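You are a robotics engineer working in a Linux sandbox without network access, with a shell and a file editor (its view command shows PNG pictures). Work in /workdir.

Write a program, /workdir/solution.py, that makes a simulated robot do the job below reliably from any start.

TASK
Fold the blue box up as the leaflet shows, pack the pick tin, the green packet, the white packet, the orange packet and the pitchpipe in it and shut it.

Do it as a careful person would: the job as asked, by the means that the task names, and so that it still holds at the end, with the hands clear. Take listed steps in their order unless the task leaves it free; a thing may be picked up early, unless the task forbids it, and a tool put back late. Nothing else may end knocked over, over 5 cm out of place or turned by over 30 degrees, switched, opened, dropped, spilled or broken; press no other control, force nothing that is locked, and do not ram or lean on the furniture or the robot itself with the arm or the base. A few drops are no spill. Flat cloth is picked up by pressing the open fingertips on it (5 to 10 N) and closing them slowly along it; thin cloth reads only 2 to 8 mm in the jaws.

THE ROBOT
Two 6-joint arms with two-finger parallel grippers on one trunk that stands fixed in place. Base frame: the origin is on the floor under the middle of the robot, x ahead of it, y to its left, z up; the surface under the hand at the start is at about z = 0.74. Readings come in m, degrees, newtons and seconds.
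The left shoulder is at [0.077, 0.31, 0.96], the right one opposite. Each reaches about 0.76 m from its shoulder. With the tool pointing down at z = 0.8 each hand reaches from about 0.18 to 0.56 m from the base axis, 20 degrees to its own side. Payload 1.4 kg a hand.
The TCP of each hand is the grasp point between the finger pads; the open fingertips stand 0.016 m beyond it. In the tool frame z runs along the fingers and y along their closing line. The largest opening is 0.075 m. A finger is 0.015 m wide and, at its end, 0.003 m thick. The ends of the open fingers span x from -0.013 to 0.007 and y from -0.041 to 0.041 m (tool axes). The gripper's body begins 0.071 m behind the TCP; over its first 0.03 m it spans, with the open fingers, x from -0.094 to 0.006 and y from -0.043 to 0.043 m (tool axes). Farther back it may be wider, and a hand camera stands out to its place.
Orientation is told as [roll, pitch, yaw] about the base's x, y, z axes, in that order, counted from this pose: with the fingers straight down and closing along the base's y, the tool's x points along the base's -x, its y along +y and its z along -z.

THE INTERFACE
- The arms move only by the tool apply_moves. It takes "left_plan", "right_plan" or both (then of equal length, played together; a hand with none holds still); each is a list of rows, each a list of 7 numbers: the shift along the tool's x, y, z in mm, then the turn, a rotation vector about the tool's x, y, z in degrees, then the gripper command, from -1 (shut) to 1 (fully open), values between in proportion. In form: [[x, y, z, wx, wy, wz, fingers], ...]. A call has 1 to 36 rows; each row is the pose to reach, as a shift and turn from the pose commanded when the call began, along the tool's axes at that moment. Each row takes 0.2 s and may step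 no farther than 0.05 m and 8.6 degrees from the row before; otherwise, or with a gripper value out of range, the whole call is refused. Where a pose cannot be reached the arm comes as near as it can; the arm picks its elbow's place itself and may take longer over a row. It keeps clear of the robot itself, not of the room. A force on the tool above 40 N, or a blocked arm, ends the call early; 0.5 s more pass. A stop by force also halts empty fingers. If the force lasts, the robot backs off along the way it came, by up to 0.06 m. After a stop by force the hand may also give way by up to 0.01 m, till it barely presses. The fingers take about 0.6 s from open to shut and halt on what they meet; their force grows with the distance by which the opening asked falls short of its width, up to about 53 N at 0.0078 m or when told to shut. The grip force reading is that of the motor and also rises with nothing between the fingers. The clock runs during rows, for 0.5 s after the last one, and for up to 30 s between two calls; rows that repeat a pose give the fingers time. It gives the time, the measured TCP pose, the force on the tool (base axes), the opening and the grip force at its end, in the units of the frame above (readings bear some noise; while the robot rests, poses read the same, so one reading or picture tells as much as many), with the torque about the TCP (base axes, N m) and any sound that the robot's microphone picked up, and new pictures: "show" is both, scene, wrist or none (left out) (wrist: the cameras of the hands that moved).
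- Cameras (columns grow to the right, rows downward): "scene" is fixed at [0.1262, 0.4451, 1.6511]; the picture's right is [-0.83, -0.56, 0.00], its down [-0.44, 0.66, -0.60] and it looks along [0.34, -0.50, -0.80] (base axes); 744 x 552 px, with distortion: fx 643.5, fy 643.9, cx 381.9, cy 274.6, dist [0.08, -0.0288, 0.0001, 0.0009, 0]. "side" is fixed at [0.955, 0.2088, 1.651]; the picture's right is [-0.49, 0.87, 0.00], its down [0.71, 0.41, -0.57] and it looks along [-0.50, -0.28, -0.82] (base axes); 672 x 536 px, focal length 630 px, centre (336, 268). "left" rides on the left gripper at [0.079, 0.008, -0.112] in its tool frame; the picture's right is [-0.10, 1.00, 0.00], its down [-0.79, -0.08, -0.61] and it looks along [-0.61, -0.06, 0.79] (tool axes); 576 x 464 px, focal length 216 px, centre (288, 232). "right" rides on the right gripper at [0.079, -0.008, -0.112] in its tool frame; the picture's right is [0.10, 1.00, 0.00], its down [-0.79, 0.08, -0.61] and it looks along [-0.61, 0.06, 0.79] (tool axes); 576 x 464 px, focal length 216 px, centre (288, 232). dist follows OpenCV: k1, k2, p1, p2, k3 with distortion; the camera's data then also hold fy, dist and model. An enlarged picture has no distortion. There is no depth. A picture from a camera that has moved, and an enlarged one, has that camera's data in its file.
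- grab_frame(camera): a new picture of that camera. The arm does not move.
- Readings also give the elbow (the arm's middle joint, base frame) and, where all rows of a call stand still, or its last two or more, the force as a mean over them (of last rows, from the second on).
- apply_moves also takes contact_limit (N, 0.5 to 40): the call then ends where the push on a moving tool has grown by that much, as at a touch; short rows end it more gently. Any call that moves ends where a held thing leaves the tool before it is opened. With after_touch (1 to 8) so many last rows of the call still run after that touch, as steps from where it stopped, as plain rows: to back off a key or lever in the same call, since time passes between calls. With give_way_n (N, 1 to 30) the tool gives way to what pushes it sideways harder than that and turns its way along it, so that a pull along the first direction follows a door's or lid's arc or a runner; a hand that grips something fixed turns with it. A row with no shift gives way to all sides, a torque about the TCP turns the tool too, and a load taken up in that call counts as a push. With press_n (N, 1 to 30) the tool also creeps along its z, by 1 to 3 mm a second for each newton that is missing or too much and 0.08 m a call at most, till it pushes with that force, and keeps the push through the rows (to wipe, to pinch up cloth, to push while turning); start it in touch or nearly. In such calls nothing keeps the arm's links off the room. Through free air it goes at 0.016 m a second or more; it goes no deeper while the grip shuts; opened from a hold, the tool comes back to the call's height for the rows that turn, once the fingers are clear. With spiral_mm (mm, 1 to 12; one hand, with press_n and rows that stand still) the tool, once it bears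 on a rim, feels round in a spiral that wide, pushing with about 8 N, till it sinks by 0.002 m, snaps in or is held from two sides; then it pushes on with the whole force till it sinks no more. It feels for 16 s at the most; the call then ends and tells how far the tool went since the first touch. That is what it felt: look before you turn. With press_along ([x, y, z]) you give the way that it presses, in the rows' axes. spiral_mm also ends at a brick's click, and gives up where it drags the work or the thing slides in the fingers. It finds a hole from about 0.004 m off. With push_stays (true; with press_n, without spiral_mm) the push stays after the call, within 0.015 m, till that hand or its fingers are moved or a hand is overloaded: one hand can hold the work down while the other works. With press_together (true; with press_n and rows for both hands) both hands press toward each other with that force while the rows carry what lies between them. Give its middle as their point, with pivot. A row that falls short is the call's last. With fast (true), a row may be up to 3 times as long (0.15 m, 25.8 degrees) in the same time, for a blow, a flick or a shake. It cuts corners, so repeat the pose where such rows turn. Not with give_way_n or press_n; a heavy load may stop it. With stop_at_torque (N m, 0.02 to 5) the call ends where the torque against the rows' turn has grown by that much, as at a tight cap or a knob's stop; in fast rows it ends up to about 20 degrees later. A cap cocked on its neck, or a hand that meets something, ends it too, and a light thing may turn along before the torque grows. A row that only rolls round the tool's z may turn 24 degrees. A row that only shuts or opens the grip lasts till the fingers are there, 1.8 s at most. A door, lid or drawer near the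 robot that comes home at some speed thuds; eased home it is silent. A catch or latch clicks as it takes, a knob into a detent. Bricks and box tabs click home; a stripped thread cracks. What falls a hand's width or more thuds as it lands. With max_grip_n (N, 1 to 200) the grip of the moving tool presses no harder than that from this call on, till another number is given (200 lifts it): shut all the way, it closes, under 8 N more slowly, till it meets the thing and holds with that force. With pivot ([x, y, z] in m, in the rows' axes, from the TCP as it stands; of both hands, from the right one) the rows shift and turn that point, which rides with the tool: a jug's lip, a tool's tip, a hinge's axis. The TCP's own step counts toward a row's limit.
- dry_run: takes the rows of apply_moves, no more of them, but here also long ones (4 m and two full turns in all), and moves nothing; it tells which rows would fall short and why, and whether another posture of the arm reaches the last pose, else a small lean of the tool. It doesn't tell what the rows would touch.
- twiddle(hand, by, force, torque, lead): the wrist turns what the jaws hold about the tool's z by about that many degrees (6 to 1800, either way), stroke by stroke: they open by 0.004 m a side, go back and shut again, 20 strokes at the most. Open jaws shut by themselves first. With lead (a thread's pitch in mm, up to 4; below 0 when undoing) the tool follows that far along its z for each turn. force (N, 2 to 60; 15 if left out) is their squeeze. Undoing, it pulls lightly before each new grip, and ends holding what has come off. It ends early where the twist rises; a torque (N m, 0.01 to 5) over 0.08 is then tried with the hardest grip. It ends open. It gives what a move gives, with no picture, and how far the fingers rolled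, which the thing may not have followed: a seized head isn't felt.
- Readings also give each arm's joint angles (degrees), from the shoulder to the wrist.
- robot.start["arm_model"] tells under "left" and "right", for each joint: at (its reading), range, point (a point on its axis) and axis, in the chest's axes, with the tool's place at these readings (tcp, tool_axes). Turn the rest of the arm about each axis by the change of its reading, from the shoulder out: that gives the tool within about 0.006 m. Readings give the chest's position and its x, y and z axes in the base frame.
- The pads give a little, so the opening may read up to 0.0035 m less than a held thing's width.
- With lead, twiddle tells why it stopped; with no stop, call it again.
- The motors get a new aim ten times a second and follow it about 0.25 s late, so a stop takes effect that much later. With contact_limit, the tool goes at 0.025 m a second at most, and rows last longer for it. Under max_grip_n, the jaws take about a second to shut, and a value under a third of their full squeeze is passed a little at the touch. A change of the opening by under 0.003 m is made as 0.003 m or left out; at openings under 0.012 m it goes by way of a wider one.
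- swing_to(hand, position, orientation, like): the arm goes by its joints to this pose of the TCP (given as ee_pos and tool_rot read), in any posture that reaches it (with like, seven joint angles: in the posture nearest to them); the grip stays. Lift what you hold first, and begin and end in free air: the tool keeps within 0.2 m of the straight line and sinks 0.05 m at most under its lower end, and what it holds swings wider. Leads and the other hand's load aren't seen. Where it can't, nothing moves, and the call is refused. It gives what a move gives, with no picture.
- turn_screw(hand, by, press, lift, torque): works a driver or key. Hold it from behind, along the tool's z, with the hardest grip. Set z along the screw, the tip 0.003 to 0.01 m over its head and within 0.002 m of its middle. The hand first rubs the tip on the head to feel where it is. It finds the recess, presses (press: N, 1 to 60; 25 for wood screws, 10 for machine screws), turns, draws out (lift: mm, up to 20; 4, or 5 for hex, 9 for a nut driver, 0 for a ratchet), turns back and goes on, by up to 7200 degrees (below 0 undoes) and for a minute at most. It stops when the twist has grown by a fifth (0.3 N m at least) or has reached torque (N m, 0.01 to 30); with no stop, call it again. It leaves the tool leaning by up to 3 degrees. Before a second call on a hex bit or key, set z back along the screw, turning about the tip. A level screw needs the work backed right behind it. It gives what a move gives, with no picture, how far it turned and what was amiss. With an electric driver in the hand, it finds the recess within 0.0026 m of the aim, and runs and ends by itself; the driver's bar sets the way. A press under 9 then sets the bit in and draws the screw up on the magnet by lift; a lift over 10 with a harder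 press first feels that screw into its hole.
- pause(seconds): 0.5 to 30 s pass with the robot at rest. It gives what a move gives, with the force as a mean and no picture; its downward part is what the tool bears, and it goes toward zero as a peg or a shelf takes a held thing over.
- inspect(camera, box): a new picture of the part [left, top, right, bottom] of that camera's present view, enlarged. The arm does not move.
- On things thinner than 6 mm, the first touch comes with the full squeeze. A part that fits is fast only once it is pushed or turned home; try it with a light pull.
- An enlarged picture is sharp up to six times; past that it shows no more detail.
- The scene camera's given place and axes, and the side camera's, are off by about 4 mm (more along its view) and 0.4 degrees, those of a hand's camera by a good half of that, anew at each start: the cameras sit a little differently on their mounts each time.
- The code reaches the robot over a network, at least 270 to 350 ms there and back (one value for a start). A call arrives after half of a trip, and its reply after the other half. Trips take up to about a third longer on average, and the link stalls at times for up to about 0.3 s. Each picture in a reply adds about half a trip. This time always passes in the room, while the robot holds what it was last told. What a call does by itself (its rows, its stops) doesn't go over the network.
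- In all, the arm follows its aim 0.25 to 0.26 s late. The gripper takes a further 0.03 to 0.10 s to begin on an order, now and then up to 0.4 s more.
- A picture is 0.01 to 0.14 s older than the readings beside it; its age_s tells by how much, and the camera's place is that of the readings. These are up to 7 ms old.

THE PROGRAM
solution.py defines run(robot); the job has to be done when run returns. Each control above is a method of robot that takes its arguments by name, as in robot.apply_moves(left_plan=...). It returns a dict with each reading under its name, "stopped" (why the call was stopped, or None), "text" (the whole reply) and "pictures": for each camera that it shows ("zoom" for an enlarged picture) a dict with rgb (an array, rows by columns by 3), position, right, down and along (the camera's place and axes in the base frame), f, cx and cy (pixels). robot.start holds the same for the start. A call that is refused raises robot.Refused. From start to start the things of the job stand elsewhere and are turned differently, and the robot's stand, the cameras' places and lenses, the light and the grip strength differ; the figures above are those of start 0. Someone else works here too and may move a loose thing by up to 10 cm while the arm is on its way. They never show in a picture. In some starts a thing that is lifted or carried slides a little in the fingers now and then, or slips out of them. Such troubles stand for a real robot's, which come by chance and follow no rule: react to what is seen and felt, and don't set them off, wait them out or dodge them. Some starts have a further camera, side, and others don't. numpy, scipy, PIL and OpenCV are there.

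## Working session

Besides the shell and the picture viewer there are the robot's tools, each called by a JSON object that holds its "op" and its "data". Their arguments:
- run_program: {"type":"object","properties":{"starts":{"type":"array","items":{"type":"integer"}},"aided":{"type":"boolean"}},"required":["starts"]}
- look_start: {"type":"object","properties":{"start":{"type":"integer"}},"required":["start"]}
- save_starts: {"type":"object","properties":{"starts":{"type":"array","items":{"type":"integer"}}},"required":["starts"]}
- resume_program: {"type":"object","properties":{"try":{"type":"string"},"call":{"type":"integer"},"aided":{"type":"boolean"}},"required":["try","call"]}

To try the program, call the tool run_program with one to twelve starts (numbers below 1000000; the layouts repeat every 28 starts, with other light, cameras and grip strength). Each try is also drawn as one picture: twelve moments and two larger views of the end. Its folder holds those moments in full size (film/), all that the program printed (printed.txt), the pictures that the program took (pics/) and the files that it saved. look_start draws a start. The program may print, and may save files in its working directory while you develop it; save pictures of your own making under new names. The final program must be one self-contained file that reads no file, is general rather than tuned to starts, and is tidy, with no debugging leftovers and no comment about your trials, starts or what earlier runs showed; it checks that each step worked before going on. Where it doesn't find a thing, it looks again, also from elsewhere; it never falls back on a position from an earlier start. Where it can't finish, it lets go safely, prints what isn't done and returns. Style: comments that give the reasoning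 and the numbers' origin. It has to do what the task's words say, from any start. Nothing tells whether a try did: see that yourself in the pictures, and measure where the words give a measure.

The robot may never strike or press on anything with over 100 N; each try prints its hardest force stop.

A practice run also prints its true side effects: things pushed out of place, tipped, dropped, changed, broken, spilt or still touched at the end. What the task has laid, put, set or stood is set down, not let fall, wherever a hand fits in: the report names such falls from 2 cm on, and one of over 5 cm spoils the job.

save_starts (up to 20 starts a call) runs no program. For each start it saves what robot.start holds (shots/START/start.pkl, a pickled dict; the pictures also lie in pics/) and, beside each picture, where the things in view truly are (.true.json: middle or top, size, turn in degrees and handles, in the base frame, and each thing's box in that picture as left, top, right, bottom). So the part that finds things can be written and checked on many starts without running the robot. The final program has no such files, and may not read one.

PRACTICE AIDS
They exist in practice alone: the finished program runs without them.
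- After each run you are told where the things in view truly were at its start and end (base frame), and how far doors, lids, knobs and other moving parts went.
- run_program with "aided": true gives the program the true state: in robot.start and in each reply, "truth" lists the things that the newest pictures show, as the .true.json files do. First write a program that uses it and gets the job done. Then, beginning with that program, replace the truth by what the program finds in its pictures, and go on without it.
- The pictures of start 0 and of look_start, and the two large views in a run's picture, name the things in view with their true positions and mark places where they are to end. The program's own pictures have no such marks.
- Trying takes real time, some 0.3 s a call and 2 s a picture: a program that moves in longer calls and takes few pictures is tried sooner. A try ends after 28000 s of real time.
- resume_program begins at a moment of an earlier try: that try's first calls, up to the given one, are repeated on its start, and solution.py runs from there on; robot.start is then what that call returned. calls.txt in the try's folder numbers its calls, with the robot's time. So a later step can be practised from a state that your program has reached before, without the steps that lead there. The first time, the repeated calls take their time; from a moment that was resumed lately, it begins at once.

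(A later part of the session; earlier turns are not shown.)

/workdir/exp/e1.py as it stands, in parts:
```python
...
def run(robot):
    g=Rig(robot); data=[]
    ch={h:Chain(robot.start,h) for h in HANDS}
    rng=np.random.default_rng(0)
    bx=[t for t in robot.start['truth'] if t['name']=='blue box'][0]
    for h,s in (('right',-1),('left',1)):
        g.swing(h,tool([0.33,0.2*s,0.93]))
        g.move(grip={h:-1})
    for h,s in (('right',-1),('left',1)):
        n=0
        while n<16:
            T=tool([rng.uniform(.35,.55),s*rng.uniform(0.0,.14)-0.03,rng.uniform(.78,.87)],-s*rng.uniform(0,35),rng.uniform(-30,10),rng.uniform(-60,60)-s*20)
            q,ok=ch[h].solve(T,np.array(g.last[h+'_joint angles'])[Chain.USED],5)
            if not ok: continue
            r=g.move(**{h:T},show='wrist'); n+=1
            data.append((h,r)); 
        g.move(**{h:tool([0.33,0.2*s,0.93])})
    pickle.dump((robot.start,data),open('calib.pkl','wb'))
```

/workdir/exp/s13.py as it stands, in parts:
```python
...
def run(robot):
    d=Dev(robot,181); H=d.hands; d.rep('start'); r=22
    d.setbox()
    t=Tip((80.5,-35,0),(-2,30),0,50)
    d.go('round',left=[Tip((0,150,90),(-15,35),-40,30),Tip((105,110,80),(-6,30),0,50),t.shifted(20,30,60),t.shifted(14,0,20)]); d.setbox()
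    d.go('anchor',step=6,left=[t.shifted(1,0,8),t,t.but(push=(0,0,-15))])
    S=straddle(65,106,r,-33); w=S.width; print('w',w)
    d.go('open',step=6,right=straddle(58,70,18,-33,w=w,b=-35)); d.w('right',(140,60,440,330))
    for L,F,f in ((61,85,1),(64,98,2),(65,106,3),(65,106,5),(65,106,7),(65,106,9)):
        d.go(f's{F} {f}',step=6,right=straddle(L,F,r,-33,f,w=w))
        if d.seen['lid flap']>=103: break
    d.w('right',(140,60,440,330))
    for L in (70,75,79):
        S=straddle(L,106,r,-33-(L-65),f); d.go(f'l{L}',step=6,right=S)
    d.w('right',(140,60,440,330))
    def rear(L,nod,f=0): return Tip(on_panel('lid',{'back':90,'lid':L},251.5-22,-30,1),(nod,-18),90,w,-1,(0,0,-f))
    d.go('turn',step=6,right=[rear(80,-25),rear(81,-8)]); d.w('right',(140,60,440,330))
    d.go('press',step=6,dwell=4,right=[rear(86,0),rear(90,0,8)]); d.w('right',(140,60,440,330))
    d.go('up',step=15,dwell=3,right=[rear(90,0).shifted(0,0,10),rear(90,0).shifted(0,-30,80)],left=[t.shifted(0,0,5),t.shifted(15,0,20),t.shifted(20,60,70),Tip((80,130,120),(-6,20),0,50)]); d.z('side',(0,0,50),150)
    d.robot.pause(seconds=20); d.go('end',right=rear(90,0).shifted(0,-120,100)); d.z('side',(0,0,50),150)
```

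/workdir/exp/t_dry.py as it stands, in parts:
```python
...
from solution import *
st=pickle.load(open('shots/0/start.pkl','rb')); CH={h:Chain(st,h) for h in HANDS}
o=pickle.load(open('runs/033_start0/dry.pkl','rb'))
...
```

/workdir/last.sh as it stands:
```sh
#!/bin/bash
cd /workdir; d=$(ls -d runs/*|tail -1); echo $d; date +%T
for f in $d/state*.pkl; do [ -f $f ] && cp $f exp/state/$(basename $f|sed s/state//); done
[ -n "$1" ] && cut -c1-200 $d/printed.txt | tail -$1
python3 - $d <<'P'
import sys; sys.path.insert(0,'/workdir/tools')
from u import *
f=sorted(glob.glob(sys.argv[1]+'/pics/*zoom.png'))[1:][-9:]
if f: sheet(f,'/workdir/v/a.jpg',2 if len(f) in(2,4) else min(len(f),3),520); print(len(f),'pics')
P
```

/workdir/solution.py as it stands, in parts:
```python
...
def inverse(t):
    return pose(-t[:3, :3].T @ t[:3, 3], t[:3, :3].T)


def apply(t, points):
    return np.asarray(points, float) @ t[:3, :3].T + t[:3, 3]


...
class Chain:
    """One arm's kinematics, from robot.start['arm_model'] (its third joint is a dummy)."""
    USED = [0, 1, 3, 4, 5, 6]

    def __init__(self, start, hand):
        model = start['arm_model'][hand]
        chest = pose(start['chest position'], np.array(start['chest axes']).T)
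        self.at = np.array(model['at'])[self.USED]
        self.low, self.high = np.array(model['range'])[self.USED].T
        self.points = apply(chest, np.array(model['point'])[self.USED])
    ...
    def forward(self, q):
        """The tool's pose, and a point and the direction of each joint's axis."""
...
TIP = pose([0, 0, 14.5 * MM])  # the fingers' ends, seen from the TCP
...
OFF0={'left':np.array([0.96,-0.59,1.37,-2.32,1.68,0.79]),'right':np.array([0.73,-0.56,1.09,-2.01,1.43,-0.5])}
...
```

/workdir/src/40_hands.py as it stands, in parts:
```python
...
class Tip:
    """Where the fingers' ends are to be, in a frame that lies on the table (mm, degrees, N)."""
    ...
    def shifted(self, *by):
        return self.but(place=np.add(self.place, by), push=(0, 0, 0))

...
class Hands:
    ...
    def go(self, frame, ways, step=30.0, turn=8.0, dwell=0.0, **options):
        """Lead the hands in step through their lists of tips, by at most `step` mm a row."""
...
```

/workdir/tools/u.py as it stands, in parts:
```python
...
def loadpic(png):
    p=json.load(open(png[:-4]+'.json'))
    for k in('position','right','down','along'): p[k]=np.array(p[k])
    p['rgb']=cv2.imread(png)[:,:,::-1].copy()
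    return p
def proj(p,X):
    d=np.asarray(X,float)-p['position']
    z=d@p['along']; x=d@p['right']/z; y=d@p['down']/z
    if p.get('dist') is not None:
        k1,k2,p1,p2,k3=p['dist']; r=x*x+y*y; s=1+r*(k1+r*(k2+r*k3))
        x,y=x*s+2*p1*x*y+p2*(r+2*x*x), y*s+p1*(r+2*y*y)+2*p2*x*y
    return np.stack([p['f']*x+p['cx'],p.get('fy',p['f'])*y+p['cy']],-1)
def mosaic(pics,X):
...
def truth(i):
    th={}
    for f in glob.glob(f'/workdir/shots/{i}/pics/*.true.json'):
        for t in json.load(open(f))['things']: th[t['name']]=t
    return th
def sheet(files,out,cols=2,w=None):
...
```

{"op": "resume_program", "data": {"try": "runs/056_start0", "call": 181, "aided": true}}

```text
start 0: the program crashed; ended at 413 s after 0 calls; force stops 0; side effects: spares box flap is still touched; picture: runs/058_start0/film.png
truly, at the start (base frame, m): blue box middle [0.43, -0.06, 0.741], turned -85.0 degrees; pick tin middle [0.619, 0.153, 0.748], turned -83.0 degrees; blue box inside top [0.432, -0.06, 0.743], turned -85.0 degrees; green packet middle [0.54, 0.152, 0.749], turned 97.0 degrees; white packet middle [0.37, 0.199, 0.748], turned 78.0 degrees; orange packet middle [0.446, -0.323, 0.75], turned 163.0 degrees; pitchpipe middle [0.589, -0.294, 0.748], turned -115.0 degrees; hand brush middle [0.405, 0.385, 0.889], turned -88.0 degrees; blue box right front ear middle [0.344, -0.178, 0.741], turned to -0.0 degrees (shut 90.0, open 0.0); blue box wall top middle [0.309, -0.071, 0.741], turned to -0.0 degrees (shut 90.0, open 0.0); blue box inner wall middle [0.282, -0.074, 0.741], turned to 0.0 degrees (shut 90.0, open 0.0); blue box front wall middle [0.336, -0.069, 0.741], turned to -0.0 degrees (shut 90.0, open 0.0); blue box right side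 middle [0.441, -0.169, 0.741], turned to 0.0 degrees (shut 90.0, open 0.0); sponge middle [0.402, 0.675, 0.866]; blue box left front ear middle [0.323, 0.041, 0.741], turned to -0.0 degrees (shut 90.0, open 0.0); blue box left side middle [0.42, 0.05, 0.741], turned to 0.0 degrees (shut 90.0, open 0.0)
truly, at the end (base frame, m): blue box middle [0.359, -0.099, 0.741], turned -95.0 degrees; pick tin middle [0.619, 0.153, 0.748], turned -83.0 degrees; blue box inside top [0.36, -0.099, 0.743], turned -95.0 degrees; green packet middle [0.54, 0.152, 0.749], turned 97.0 degrees; white packet middle [0.37, 0.199, 0.748], turned 78.0 degrees; orange packet middle [0.446, -0.323, 0.75], turned 163.0 degrees; pitchpipe middle [0.589, -0.294, 0.748], turned -115.0 degrees; blue box lid flap middle [0.301, -0.094, 0.851], turned to 61.7 degrees (shut 90.0, open 0.0); blue box wall top middle [0.29, -0.093, 0.789], turned to 78.4 degrees (shut 90.0, open 0.0); blue box lid middle [0.374, -0.1, 0.824], turned to 56.9 degrees (shut 90.0, open 0.0); blue box right lid wing middle [0.355, -0.18, 0.811], turned to 91.4 degrees (shut 90.0, open 0.0); blue box right front ear middle [0.286, -0.151, 0.766], turned to 89.6 degrees (shut 90.0, open 0.0); blue box inner wall middle [0.294, -0.094, 0.767], turned to 100.6 degrees (shut 90.0, open 0.0); blue box front wall middle [0.287, -0.093, 0.765], turned to 89.5 degrees (shut 90.0, open 0.0); blue box left lid wing middle [0.368, -0.02, 0.811], turned to 97.7 degrees (shut 90.0, open 0.0); blue box left side middle [0.366, -0.012, 0.765], turned to 88.6 degrees (shut 90.0, open 0.0)
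truly, parts that move: blue box right front ear turns from 90 (shut) to 0 (open) degrees: -0 at the start, -0 to 89.6 on the way, 89.6 at the end; blue box wall top turns from 90 (shut) to 0 (open) degrees: -0 at the start, -0 to 78.4 on the way, 78.4 at the end; blue box inner wall turns from 90 (shut) to 0 (open) degrees: 0 at the start, 0 to 102.4 on the way, 100.6 at the end; blue box front wall turns from 90 (shut) to 0 (open) degrees: -0 at the start, -0 to 89.6 on the way, 89.5 at the end; blue box right side turns from 90 (shut) to 0 (open) degrees: 0 at the start, 0 to 88.6 on the way, 88.6 at the end; blue box left front ear turns from 90 (shut) to 0 (open) degrees: -0 at the start, -0 to -0 on the way, -0 at the end; blue box left side turns from 90 (shut) to 0 (open) degrees: 0 at the start, 0 to 88.6 on the way, 88.6 at the end; blue box right lid wing turns from 90 (shut) to 0 (open) degrees: 91.5 at the start, 91.4 to 91.5 on the way, 91.4 at the end
181 start  l(-78,125,85)w0F(1,-2,-2) r(-56,-34,112)w0F(-1,-1,3) box(3,-2,1)-1/0 
TROUBLE round the left hand does not reach [ 0.45  -0.142  0.76 ]
181 round  l(-83,126,85)w0F(1,-2,-2) r(-59,-33,112)w0F(-1,-1,3)  
Traceback (most recent call last):
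  File "solution.py", line 447, in run
    d.go('round',left=[Tip((0,150,90),(-15,35),-40,30),Tip((105,110,80),(-6,30),0,50),t.shifted(20,30,60),t.shifted(14,0,20)]); d.setbox()
    ~~~~^^^^^^^^^^^^^^^^^^^^^^^^^^^^^^^^^^^^^^^^^^^^^^^^^^^^^^^^^^^^^^^^^^^^^^^^^^^^^^^^^^^^^^^^^^^^^^^^^^^^^^^^^^^^^^^^^^^^^^
  File "solution.py", line 385, in go
    try: s.hands.go(s.box,ways,step,turn,dwell)
         ~~~~~~~~~~^^^^^^^^^^^^^^^^^^^^^^^^^^^^
  File "solution.py", line 297, in go
    goal = {h: (self.command(h, tip, frame), tip.width) for h, tip in tips.items()}
                ~~~~~~~~~~~~^^^^^^^^^^^^^^^
  File "solution.py", line 288, in command
    raise Trouble(f'the {hand} hand does not reach {np.round(tip.pose(frame)[:3, 3], 3)}')
<run_path>.Trouble: the left hand does not reach [ 0.45  -0.142  0.76 ]
```

```bash
cd /workdir && ./last.sh
```

```text
runs/058_start0
15:31:37
```

View /workdir/v/a.jpg

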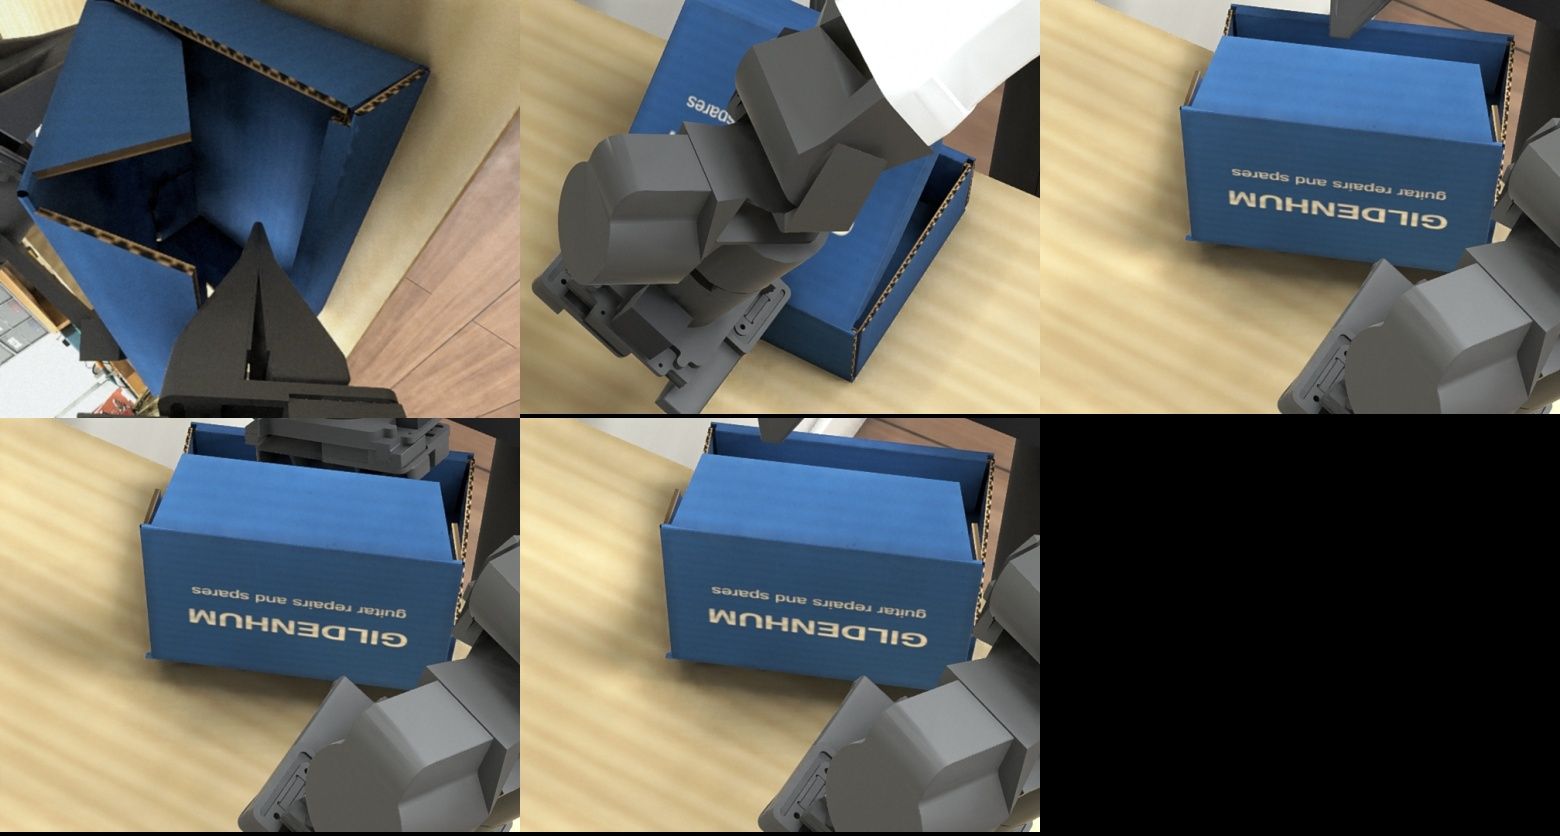

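```bash
cd /workdir && sed -i 's/t=Tip((80.5,-35,0),(-2,30),0,50)/t=Tip((87,0,0),(-9,30),0,55,1)/; s/t.shifted(20,30,60),t.shifted(14,0,20)/t.shifted(15,30,60),t.shifted(10,0,20)/' exp/s13.py && ./b.sh src/10_geom.py src/20_box.py src/40_hands.py exp/dev.py exp/lib.py exp/s13.py; sed -i 's/d.seen\[.lid flap.\]/d.seen.get("lid flap",0)/' solution.py exp/s13.py;  python3 tools/fake.py "[((.359,-.099,-5),(0,0))]"
```

```text
(0.359, -0.099, -5) (0, 0)
w 28.697488751506512
  23s l79 hands:34 [l cam r finger at [-51 -14 103]]
  25s turn hands:27 [l cam r finger at [-44  -1 120]]
  31s press hands:20 [l cam r finger at [-42  13 135]]
  40s up hands:7 [l cam r finger at [-39  10 138]]
  time 62
```

```bash
cd /workdir && python3 - <<'E'
s=open('exp/s13.py').read()
s=s.replace(""",left=[t.shifted(0,0,5),t.shifted(15,0,20),t.shifted(20,60,70),Tip((80,130,120),(-6,20),0,50)]); d.z""","); d.z")
s=s.replace("    d.go('turn'","    d.go('loff',step=15,left=[t.shifted(3,0,5),t.shifted(10,10,20),t.shifted(15,60,60),Tip((100,130,90),(-10,20),0,50)])\n    d.go('turn'")
open('exp/s13.py','w').write(s)
E
./b.sh src/10_geom.py src/20_box.py src/40_hands.py exp/dev.py exp/lib.py exp/s13.py;  python3 tools/fake.py "[((.359,-.099,-5),(0,0))]"; cp runs/056_start0/state181.pkl exp/state/181.pkl
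```

```text
(0.359, -0.099, -5) (0, 0)
w 28.697488751506512
  23s l79 hands:34 [l cam r finger at [-51 -14 103]]
  27s loff hands:28 [l cam r finger at [-47 -14 108]]
  time 62
```

{"op": "resume_program", "data": {"try": "runs/056_start0", "call": 181, "aided": true}}

```text
start 0: the program ran to its end; ended at 480 s after 25 calls; force stops 0; side effects: none; picture: runs/059_start0/film.png
truly, at the start (base frame, m): blue box middle [0.43, -0.06, 0.741], turned -85.0 degrees; pick tin middle [0.619, 0.153, 0.748], turned -83.0 degrees; blue box inside top [0.432, -0.06, 0.743], turned -85.0 degrees; green packet middle [0.54, 0.152, 0.749], turned 97.0 degrees; white packet middle [0.37, 0.199, 0.748], turned 78.0 degrees; orange packet middle [0.446, -0.323, 0.75], turned 163.0 degrees; pitchpipe middle [0.589, -0.294, 0.748], turned -115.0 degrees; hand brush middle [0.405, 0.385, 0.889], turned -88.0 degrees; blue box right front ear middle [0.344, -0.178, 0.741], turned to -0.0 degrees (shut 90.0, open 0.0); blue box wall top middle [0.309, -0.071, 0.741], turned to -0.0 degrees (shut 90.0, open 0.0); blue box inner wall middle [0.282, -0.074, 0.741], turned to 0.0 degrees (shut 90.0, open 0.0); blue box front wall middle [0.336, -0.069, 0.741], turned to -0.0 degrees (shut 90.0, open 0.0); blue box right side middle [0.441, -0.169, 0.741], turned to 0.0 degrees (shut 90.0, open 0.0); sponge middle [0.402, 0.675, 0.866]; blue box left front ear middle [0.323, 0.041, 0.741], turned to -0.0 degrees (shut 90.0, open 0.0); blue box left side middle [0.42, 0.05, 0.741], turned to 0.0 degrees (shut 90.0, open 0.0)
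truly, at the end (base frame, m): blue box middle [0.361, -0.099, 0.741], turned -89.0 degrees; pick tin middle [0.619, 0.153, 0.748], turned -83.0 degrees; green packet middle [0.54, 0.152, 0.749], turned 97.0 degrees; white packet middle [0.37, 0.199, 0.748], turned 78.0 degrees; orange packet middle [0.446, -0.323, 0.75], turned 163.0 degrees; pitchpipe middle [0.589, -0.294, 0.748], turned -115.0 degrees; blue box left lid wing middle [0.364, -0.019, 0.77], turned to 97.0 degrees (shut 90.0, open 0.0); blue box left side middle [0.36, -0.013, 0.765], turned to 89.3 degrees (shut 90.0, open 0.0); blue box back wall middle [0.434, -0.098, 0.765], turned to 87.4 degrees (shut 90.0, open 0.0); blue box lid middle [0.368, -0.099, 0.788], turned to 93.4 degrees (shut 90.0, open 0.0); blue box right side middle [0.362, -0.186, 0.765], turned to 89.3 degrees (shut 90.0, open 0.0); blue box right lid wing middle [0.367, -0.181, 0.77], turned to 91.1 degrees (shut 90.0, open 0.0); blue box wall top middle [0.292, -0.1, 0.789], turned to 80.0 degrees (shut 90.0, open 0.0); blue box left front ear middle [0.292, -0.043, 0.765], turned to 89.6 degrees (shut 90.0, open 0.0); blue box lid flap middle [0.301, -0.1, 0.767], turned to 86.3 degrees (shut 90.0, open 0.0); blue box inner wall middle [0.296, -0.1, 0.767], turned to 99.0 degrees (shut 90.0, open 0.0)
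truly, parts that move: blue box right front ear turns from 90 (shut) to 0 (open) degrees: -0 at the start, -0 to 89.6 on the way, 89.6 at the end; blue box wall top turns from 90 (shut) to 0 (open) degrees: -0 at the start, -0 to 80 on the way, 80 at the end; blue box inner wall turns from 90 (shut) to 0 (open) degrees: 0 at the start, 0 to 100.6 on the way, 99 at the end; blue box front wall turns from 90 (shut) to 0 (open) degrees: -0 at the start, -0 to 89.5 on the way, 89.5 at the end; blue box right side turns from 90 (shut) to 0 (open) degrees: 0 at the start, 0 to 89.3 on the way, 89.3 at the end; blue box left front ear turns from 90 (shut) to 0 (open) degrees: -0 at the start, -0 to 89.8 on the way, 89.6 at the end; blue box left side turns from 90 (shut) to 0 (open) degrees: 0 at the start, 0 to 89.3 on the way, 89.3 at the end; blue box lid flap turns from 90 (shut) to 0 (open) degrees: 61.7 at the start, 52.5 to 104.2 on the way, 86.3 at the end
181 start  l(-78,125,85)w0F(1,-2,-2) r(-56,-34,112)w0F(-1,-1,3) box(3,-2,1)-1/0 
182 round  l(95,-22,34)w56F(-8,4,0) r(-59,-33,112)w0F(0,0,2)   back:90
183 anchor  l(86,-20,12)w55F(-3,5,21) r(-59,-34,111)w0F(1,0,2) box(-2,1,1)2/0  lid flap:52 lid:59
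w 28.697488751506512
184 open  l(86,-20,12)w55F(1,4,21) r(-45,-36,118)w29F(-2,-2,0) box(-0,1,1)3/0 
186 s85 1  l(86,-20,12)w55F(0,3,21) r(-49,-34,102)w29F(-2,-3,2) box(-0,1,1)4/0  lid flap:62 lid:65
187 s98 2  l(86,-20,12)w55F(0,4,22) r(-47,-37,94)w29F(-2,0,3) box(-0,-0,1)4/0  lid flap:71 lid:67
188 s106 3  l(86,-20,12)w55F(1,4,21) r(-45,-39,90)w29F(-4,-3,3) box(2,-1,1)5/0  lid flap:75
189 s106 5  l(86,-20,12)w55F(0,4,21) r(-44,-39,90)w29F(-5,-4,1) box(2,-1,1)6/0  lid flap:76
190 s106 7  l(86,-20,12)w55F(0,4,22) r(-42,-39,92)w29F(-5,-2,0) box(2,-1,1)6/0  lid flap:81
191 s106 9  l(86,-20,12)w55F(0,3,22) r(-39,-39,94)w29F(-4,1,0) box(2,-1,1)6/0  lid flap:88
193 l70  l(86,-20,12)w55F(-1,4,21) r(-42,-39,85)w29F(-4,-1,5) box(2,-1,1)6/0  lid flap:92 lid:70
194 l75  l(86,-20,12)w55F(0,4,20) r(-42,-37,76)w29F(-2,2,-1) box(2,-1,1)6/0  lid flap:103 top:80 inner:99
195 l79  l(86,-20,12)w55F(0,4,21) r(-43,-37,68)w29F(-3,0,0) box(2,-1,1)6/0  lid flap:104 lid:75
197 loff  l(100,129,88)w50F(6,-2,-1) r(-41,-34,71)w29F(0,0,-2) box(6,2,1)6/0  lid flap:92 lid:79
198 turn  l(100,130,88)w50F(5,-3,-1) r(-47,-30,68)w29F(-2,-2,2) box(6,3,1)6/0  lid:84
200 press  l(100,130,88)w50F(3,-1,-1) r(-54,-32,49)w29F(0,0,2) box(2,0,1)6/0  lid flap:86 lid:93
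202 up  l(100,130,89)w50F(2,-1,-1) box(2,0,1)6/0 
205 end  l(100,130,89)w50F(1,-1,0) box(2,0,1)6/0  back:87
```

```bash
cd /workdir && ./last.sh
```

```text
runs/059_start0
15:33:50
6 pics
```

View /workdir/v/a.jpg

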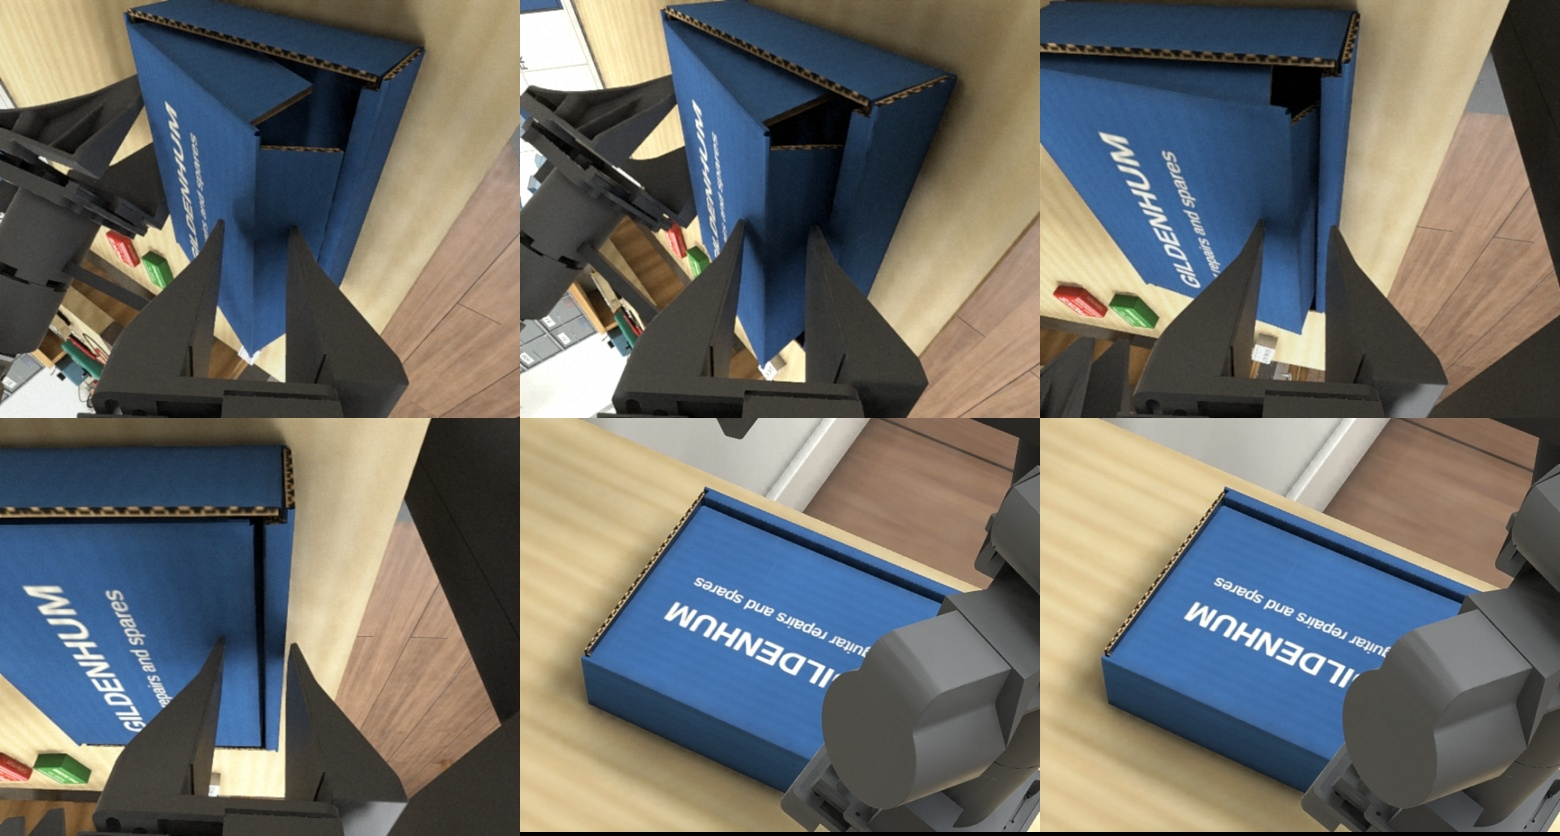

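```bash
cd /workdir
python3 - <<'E'
import sys; sys.path.insert(0,'tools')
from u import *
for i in range(28):
    t=truth(i); b=t['blue box']; br=t.get('hand brush',{}).get('centre'); st=pickle.load(open(f'shots/{i}/start.pkl','rb'))
    c=np.array(b['centre'][:2]); y=np.radians(b['yaw']+90); R=np.array([[np.cos(y),np.sin(y)],[-np.sin(y),np.cos(y)]])
    it=' '.join((f"{n[:3]}({t[n]['centre'][0]*100:.0f},{t[n]['centre'][1]*100:.0f},{(t[n]['yaw']+90)%180-90:.0f})" if n in t else '?') for n in('pick tin','green packet','white packet','orange packet','pitchpipe'))
    print(i,np.round(c,3),round((b['yaw']+270)%360-180),'br',br and np.round(br[:2],2),it,'S' if 'side' in st['pictures'] else '-',np.round(st['left_ee_pos'],2),np.round(st['right_ee_pos'],2))
print({k:(v.get('size'),v['centre'][2]) for k,v in truth(0).items()})
E
```

```text
0 [ 0.43 -0.06] 5 br [0.4  0.38] pic(62,15,-83) gre(54,15,-83) whi(37,20,78) ora(45,-32,-17) pit(59,-29,65) S [0.27 0.44 1.  ] [ 0.31 -0.14  0.99]
1 [ 0.332 -0.197] 10 br [0.36 0.34] pic(27,7,-59) gre(49,14,41) whi(40,4,22) ora(58,-38,-44) pit(34,-41,11) S [0.3  0.38 0.95] [ 0.31 -0.24  0.95]
2 [ 0.457 -0.178] -30 br [0.46 0.34] pic(55,-1,1) gre(34,6,-90) whi(66,4,15) ora(35,-34,-32) pit(52,-41,57) S [0.27 0.05 0.95] [ 0.35 -0.26  0.95]
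3 [ 0.419 -0.076] -26 br [0.46 0.38] pic(40,21,67) gre(49,15,34) whi(61,7,21) ora(38,-34,-62) pit(74,-28,22) S [0.28 0.44 1.  ] [ 0.35 -0.18  0.95]
4 [ 0.386 -0.065] -10 br [0.4  0.38] pic(33,20,47) gre(55,17,-84) whi(43,12,24) ora(36,-26,-86) pit(43,-36,-42) S [0.27 0.44 0.99] [ 0.35 -0.18  0.95]
5 [ 0.445 -0.033] 1 br [0.4  0.38] pic(48,18,-4) gre(61,20,63) whi(40,20,11) ora(45,-35,41) pit(60,-33,1) S [0.27 0.45 1.01] [ 0.29 -0.16  1.02]
6 [ 0.497 -0.097] -29 br [0.4  0.38] pic(52,20,13) gre(32,6,45) whi(64,6,-63) ora(36,-27,-6) pit(33,-35,42) S [0.32 0.09 0.95] [ 0.33 -0.21  0.95]
7 [ 0.404 -0.213] 15 br [0.4  0.28] pic(31,-1,36) gre(40,-2,2) whi(51,4,-38) ora(37,-47,52) pit(55,-39,-28) S [0.31 0.37 0.95] [ 0.28 -0.35  0.95]
8 [ 0.445 -0.22 ] 15 br [0.4  0.28] pic(45,-2,36) gre(56,4,-50) whi(33,10,1) ora(30,-41,-69) pit(59,-42,-11) S [0.3  0.38 0.95] [ 0.32 -0.29  0.98]
9 [ 0.388 -0.119] -17 br [0.36 0.34] pic(60,14,-65) gre(31,12,75) whi(41,7,3) ora(28,-40,-12) pit(37,-32,62) S [0.29 0.41 0.98] [ 0.33 -0.22  0.95]
10 [ 0.426 -0.097] 1 br None pic(48,16,23) gre(32,17,-18) whi(36,8,4) ora(33,-27,-6) pit(53,-34,12) S [0.26 0.07 1.01] [ 0.33 -0.21  0.99]
11 [ 0.414 -0.181] 21 br [0.4  0.34] pic(62,5,8) gre(37,12,-2) whi(46,11,70) ora(40,-42,22) pit(54,-38,-24) S [0.3  0.4  0.95] [ 0.32 -0.23  0.95]
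12 [ 0.497 -0.065] -167 br [0.4  0.38] pic(32,13,17) gre(39,19,-2) whi(56,17,45) ora(54,-27,-11) pit(30,-28,74) S [0.34 0.51 0.95] [ 0.34 -0.2   0.95]
13 [ 0.414 -0.221] -12 br [0.4  0.28] pic(30,8,29) gre(43,7,-38) whi(56,9,24) ora(30,-41,-20) pit(42,-44,-18) S [0.31 0.38 0.95] [ 0.36 -0.37  0.95]
14 [ 0.358 -0.112] -3 br [0.36 0.34] pic(25,9,-29) gre(36,14,-30) whi(45,6,-28) ora(42,-33,-53) pit(54,-39,1) S [0.27 0.04 0.95] [ 0.28 -0.19  1.02]
15 [ 0.402 -0.088] -8 br [0.4  0.34] pic(36,12,-87) gre(68,14,-45) whi(58,7,19) ora(71,-26,-2) pit(50,-41,-85) S [0.28 0.43 0.95] [ 0.36 -0.21  0.95]
16 [ 0.396 -0.053] -6 br [0.4  0.38] pic(46,18,-66) gre(34,17,31) whi(57,15,45) ora(44,-36,16) pit(47,-29,-82) S [0.27 0.45 0.98] [ 0.34 -0.2   0.95]
17 [ 0.435 -0.084] 8 br [0.36 0.38] pic(46,16,54) gre(30,12,61) whi(61,12,-48) ora(52,-28,-35) pit(38,-34,65) S [0.31 0.12 0.99] [ 0.29 -0.17  1.02]
18 [ 0.426 -0.065] -36 br [0.4  0.38] pic(34,17,17) gre(49,17,-6) whi(61,10,68) ora(31,-22,9) pit(47,-35,-37) S [0.31 0.12 0.95] [ 0.33 -0.22  0.95]
19 [ 0.404 -0.093] 22 br [0.4  0.38] pic(61,16,-66) gre(42,16,-73) whi(53,18,26) ora(45,-36,2) pit(55,-36,33) S [0.28 0.44 0.95] [ 0.32 -0.23  0.95]
20 [0.556 0.228] 167 br [0.08 0.56] pic(43,48,-52) gre(19,39,-44) whi(38,58,-74) ora(54,-1,-48) pit(70,7,-21) S [0.34 0.39 0.95] [0.27 0.03 0.95]
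21 [ 0.457 -0.124] -16 br [0.4  0.38] pic(37,15,-33) gre(64,0,37) whi(67,13,-87) ora(32,-28,78) pit(41,-35,-73) S [0.36 0.47 0.95] [ 0.34 -0.2   0.95]
22 [ 0.461 -0.092] 23 br [0.4  0.38] pic(31,18,9) gre(60,16,52) whi(32,9,-16) ora(66,-25,-17) pit(41,-30,9) S [0.26 0.07 1.01] [ 0.33 -0.21  0.95]
23 [ 0.413 -0.06 ] -19 br [0.46 0.38] pic(70,15,-2) gre(54,17,-58) whi(45,14,-62) ora(58,-36,67) pit(40,-31,0) S [0.35 0.5  0.95] [ 0.3  -0.14  0.97]
24 [ 0.385 -0.049] 7 br [0.4  0.38] pic(51,21,-49) gre(42,21,-84) whi(31,18,-36) ora(52,-25,84) pit(59,-30,-73) S [0.26 0.45 1.  ] [ 0.34 -0.19  0.97]
25 [ 0.388 -0.14 ] 20 br [0.4  0.34] pic(54,15,-70) gre(62,8,85) whi(40,8,52) ora(49,-36,-16) pit(33,-42,23) S [0.37 0.45 0.95] [ 0.32 -0.23  0.95]
26 [ 0.417 -0.083] -16 br [0.46 0.34] pic(37,15,75) gre(54,8,-26) whi(67,12,71) ora(51,-40,3) pit(60,-32,39) S [0.28 0.43 0.95] [ 0.3  -0.15  1.02]
27 [ 0.339 -0.17 ] -20 br [0.36 0.28] pic(48,9,85) gre(26,9,44) whi(39,12,83) ora(25,-34,56) pit(49,-42,-35) S [0.3  0.39 0.95] [ 0.33 -0.33  0.95]Traceback (most recent call last):
  File "<stdin>", line 8, in <module>
KeyError: 'centre'
```

```bash
cd /workdir && python3 - <<'E'
import sys; sys.path.insert(0,'tools')
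from u import *
xs=np.arange(0.95,0.10,-0.003); ys=np.arange(0.45,-0.62,-0.003)
X=np.stack([*np.meshgrid(xs,ys,indexing='ij'),np.full((len(xs),len(ys)),0.74)],-1)
ims=[]
for i in range(28):
    p=loadpic(f'shots/{i}/pics/000_scene.png') if glob.glob(f'shots/{i}/pics/000_scene.png') else loadpic(sorted(glob.glob(f'shots/{i}/pics/*scene.png'))[0])
    m=mosaic([p],X)[:,:,::-1].copy(); cv2.putText(m,str(i),(5,25),0,.9,(0,0,255),2)
    for x in(.2,.3,.5,.7): cv2.line(m,(0,int((.95-x)/.003)),(8,int((.95-x)/.003)),(0,255,255),2)
    ims.append(m)
sheet(ims,'v/b.jpg',6,320)
E
```

```text
(no output)
```

View /workdir/v/b.jpg

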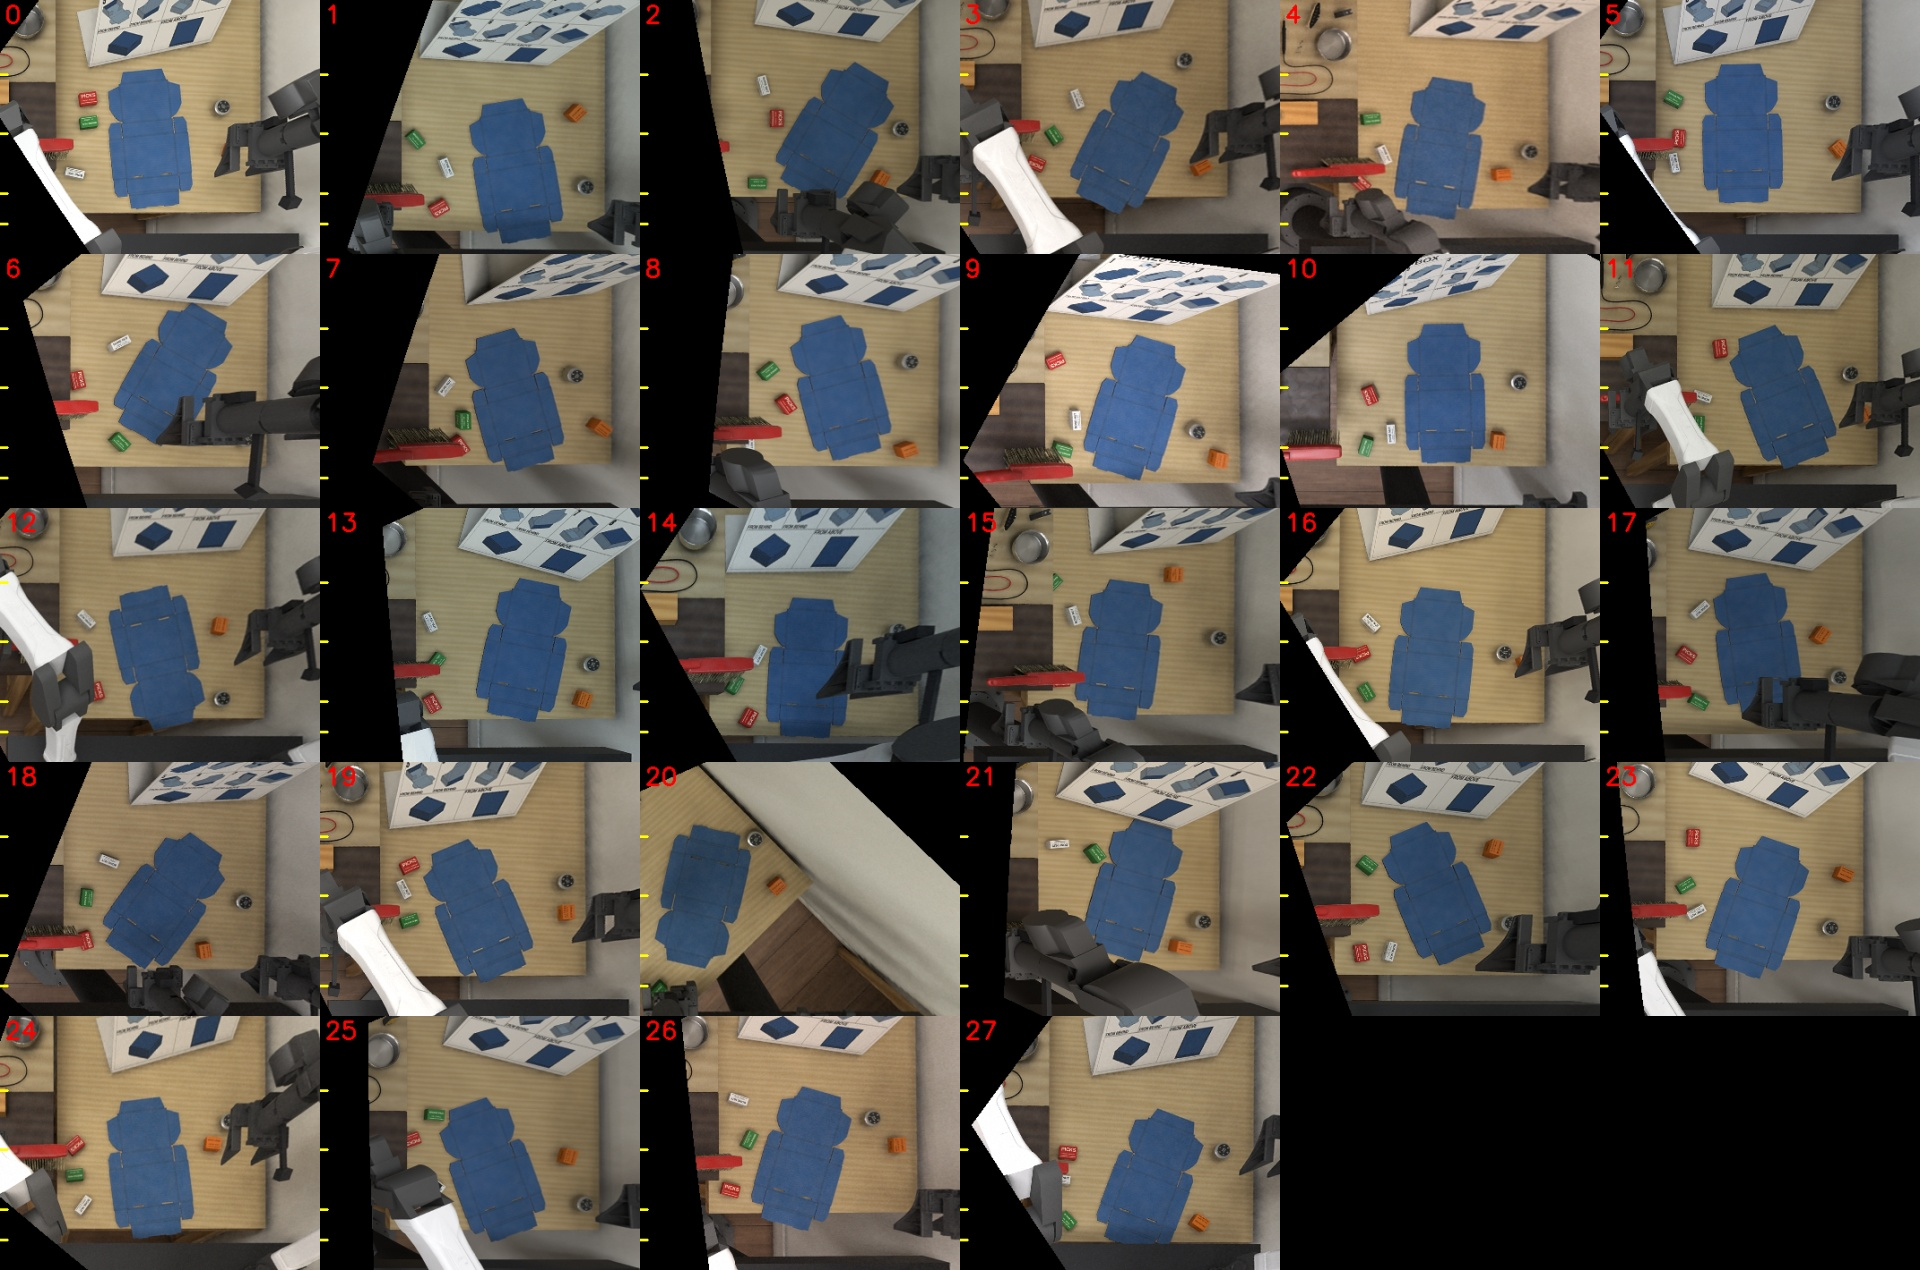

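```bash
cd /workdir && cat exp/t_cal3.py; cat exp/e2.py exp/e1.py | head -40; python3 - <<'E'
import sys; sys.path.insert(0,'tools'); sys.path.insert(0,'.')
from u import *
from solution import *
st=pickle.load(open('shots/0/start.pkl','rb'))
print(st['arm_model']['right']); print(st.keys())
ch=Chain(st,'right'); T,p,ax=ch.forward(np.array([0,35,110,25,90,0.])); print((apply(inverse(T@TIP),p)*1000).round(),(ax@T[:3,:3]).round(2)); print(T.round(2))
ims=[]
for i,cam,h in((0,'scene','right'),(0,'side','right'),(0,'side','left'),(22,'side','left'),(6,'scene','right'),(10,'side','left')):
    st=pickle.load(open(f'shots/{i}/start.pkl','rb')); pic=st['pictures'][cam]; ch=Chain(st,h)
    T,p,ax=ch.forward(np.array(st[h+'_joint angles'])[Chain.USED]+OFF0[h]); im=pic['rgb'][:,:,::-1].copy()
    c=proj(pic,p[4]); k=3; im=cv2.resize(im,None,fx=k,fy=k)
    for j in range(2,6):
        a,b=proj(pic,[p[j]-.05*ax[j],p[j]+.05*ax[j]])*k; cv2.arrowedLine(im,tuple(a.astype(int)),tuple(b.astype(int)),(0,255,0),2); cv2.putText(im,str(j+1),tuple((proj(pic,p[j])*k).astype(int)),0,1,(0,0,255),2)
    cv2.circle(im,tuple((proj(pic,(T@TIP)[:3,3])*k).astype(int)),4,(0,0,255),-1)
    ims.append(cv2.getRectSubPix(im,(800,700),tuple(c*k)))
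sheet(ims,'v/b.jpg',3,600)
E
```

```text
import sys,pickle
exec(''.join(open(f'/workdir/src/{f}.py').read() for f in('10_geom','20_box','30_vision')))
np.set_printoptions(precision=3,suppress=True,linewidth=200)
def levers(ch,q):
    t,p,a=ch.forward(q)
    coms=[(p[1]+p[2])/2,(p[2]+p[3])/2,(p[3]+p[4])/2,p[5],apply(t,[-.044,0,-.11])]; m=[1.5,1.0,.45,.35,.7]
    tau=np.zeros(6)
    for j in range(1,6):
        for k in range(j-1,5): tau[j]+=np.cross(coms[k]-p[j],[0,0,-9.8*m[k]])@a[j]
    return tau
sets=[]
for d in sys.argv[1:]:
    _,start,out=pickle.load(open(d+'/fit.pkl','rb'))
    for hand in HANDS:
        ch=Chain(start,hand); o=[x for x in out if x[0]==hand]
        Q=np.array([ch.solve(x[2],x[1],0)[0] for x in o])
        G=np.array([levers(ch,q) for q in Q]); D=np.sign(np.diff(Q,axis=0,prepend=Q[:1]))
        sets.append((ch,Q,G,D,o))
print(sets[0][2][:5])
for mode in ('none','k','k+dir','k+dir+sg','k+dir+sg+gain'):
    def f(X,raw=False):
        r=[];pri=[]; sh=X[-24:]
        for i,(ch,Q,G,D,o) in enumerate(sets):
            x=X[i*15:i*15+15]
            for q,g,dd,z in list(zip(Q,G,D,o))[1:]:
                dq=x[:6].copy()
                if 'k' in mode: dq+=sh[:6]*g
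                if 'dir' in mode: dq+=sh[6:12]*dd
                if 'sg' in mode: dq+=sh[12:18]*np.tanh(g/.1)
                if 'gain' in mode: dq+=sh[18:24]*(q-[20,40,90,40,90,0])/100
                T=ch.forward(q+dq)[0]@pose(x[6:9]*MM,rot_vec(x[9:12]))
                T=pose([x[12]*MM,x[13]*MM,0])@turn_about(np.array([.43,-.05,0]),(0,0,1),x[14])@T
                r.append(np.r_[(apply(z[3],[0,0,.016])-apply(T,[0,0,.016]))*1000,3*vec_rot(z[3][:3,:3]@T[:3,:3].T)])
            pri+=[x[:6]*.1,x[6:9]*.2,x[9:12]*2,x[12:]*2]
        if raw: return np.array(r)
        return np.r_[np.ravel(r),np.concatenate(pri),sh*.5]
    s=least_squares(f,np.zeros(15*len(sets)+24),max_nfev=6); r=f(s.x,True)
    print(mode,r.std(0)*[1,1,1,1/3,1/3,1/3],'\n',s.x[-24:].reshape(4,6)); print(s.x[:-24].reshape(-1,15)[:,:12].round(2))
import pickle
def run(robot):
    g=Rig(robot); data=[]
    p=robot.start['pictures']['side']; P=np.array([0.53,-0.06,0.85])
    v=unit(P-p['position']); z=unit(np.array([0,0,-1.])-v*(-v[2]))
    for x in (v,np.cross(v,z),-np.cross(v,z)):
        T=pose(P,np.array([x,np.cross(z,x),z]).T)
        g.swing('right',T)
        for gr in (1,0,-1):
            r=g.move(grip={'right':gr},hold=3)
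            q=zoom(robot,'side',apply(T,[-.02,0,-.06]),0.12)
            data.append((r,q['pictures']['zoom']))
            if gr==-1:
                q=zoom(robot,'side',apply(T,[0,0,-.015]),0.06); data.append((r,q['pictures']['zoom']))
    pickle.dump(data,open('f.pkl','wb'))
import pickle
def run(robot):
    g=Rig(robot); data=[]
    ch={h:Chain(robot.start,h) for h in HANDS}
    rng=np.random.default_rng(0)
    bx=[t for t in robot.start['truth'] if t['name']=='blue box'][0]
    for h,s in (('right',-1),('left',1)):
        g.swing(h,tool([0.33,0.2*s,0.93]))
        g.move(grip={h:-1})
    for h,s in (('right',-1),('left',1)):
        n=0
        while n<16:
            T=tool([rng.uniform(.35,.55),s*rng.uniform(0.0,.14)-0.03,rng.uniform(.78,.87)],-s*rng.uniform(0,35),rng.uniform(-30,10),rng.uniform(-60,60)-s*20)
            q,ok=ch[h].solve(T,np.array(g.last[h+'_joint angles'])[Chain.USED],5)
            if not ok: continue
            r=g.move(**{h:T},show='wrist'); n+=1
            data.append((h,r)); 
        g.move(**{h:tool([0.33,0.2*s,0.93])})
    pickle.dump((robot.start,data),open('calib.pkl','wb'))
{'at': [29.71, 13.39, 0.0, 87.34, 79.12, 90.28, 29.43], 'range': [[-148.0, 173.0], [-88.0, 118.0], [0.0, 0.0], [2.0, 175.0], [-88.0, 88.0], [2.0, 178.0], [-118.0, 118.0]], 'point': [[0.06, -0.3, -0.0409], [0.0774, -0.2901, 0.0], [0.0774, -0.2901, 0.0], [0.1305, -0.2598, 0.2568], [0.3493, -0.1349, 0.2701], [0.3837, -0.1153, 0.1962], [0.3496, -0.135, 0.1608]], 'axis': [[0.0, 0.0, 1.0], [-0.4956, 0.8686, 0.0], [0.0, 0.0, 0.0], [-0.4956, 0.8686, 0.0], [-0.4956, 0.8686, 0.0], [-0.8686, -0.4956, -0.0025], [0.0046, -0.003, -1.0]], 'slides': [False, False, False, False, False, False, False], 'tcp': [0.3062, -0.1356, 0.0296], 'tool_axes': [[-1.0, -0.0048, -0.0046], [-0.0048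, 1.0, -0.003], [0.0046, -0.003, -1.0]]}
dict_keys(['stopped', 'text', 'clock', 'left_ee_pos', 'left_tool_rot', 'left_ft_force', 'left_torque', 'left_grip_width', 'left_gripper_force', 'left_joint angles', 'left_elbow', 'right_ee_pos', 'right_tool_rot', 'right_ft_force', 'right_torque', 'right_grip_width', 'right_gripper_force', 'right_joint angles', 'right_elbow', 'chest position', 'chest axes', 'pictures', 'arm_model'])
[[ 327.    0. -228.]
 [ 301.   -0. -265.]
 [ 114.    0. -452.]
 [ -44.    0. -255.]
 [ -83.    0. -181.]
 [ -44.   -0. -145.]] [[-0.17  0.   -0.98]
 [ 0.    1.    0.  ]
 [ 0.    1.    0.  ]
 [ 0.    1.    0.  ]
 [ 1.   -0.   -0.  ]
 [ 0.   -0.    1.  ]]
[[-0.98  0.    0.17  0.42]
 [ 0.    1.    0.   -0.3 ]
 [-0.17  0.   -0.98  0.77]
 [ 0.    0.    0.    1.  ]]
```

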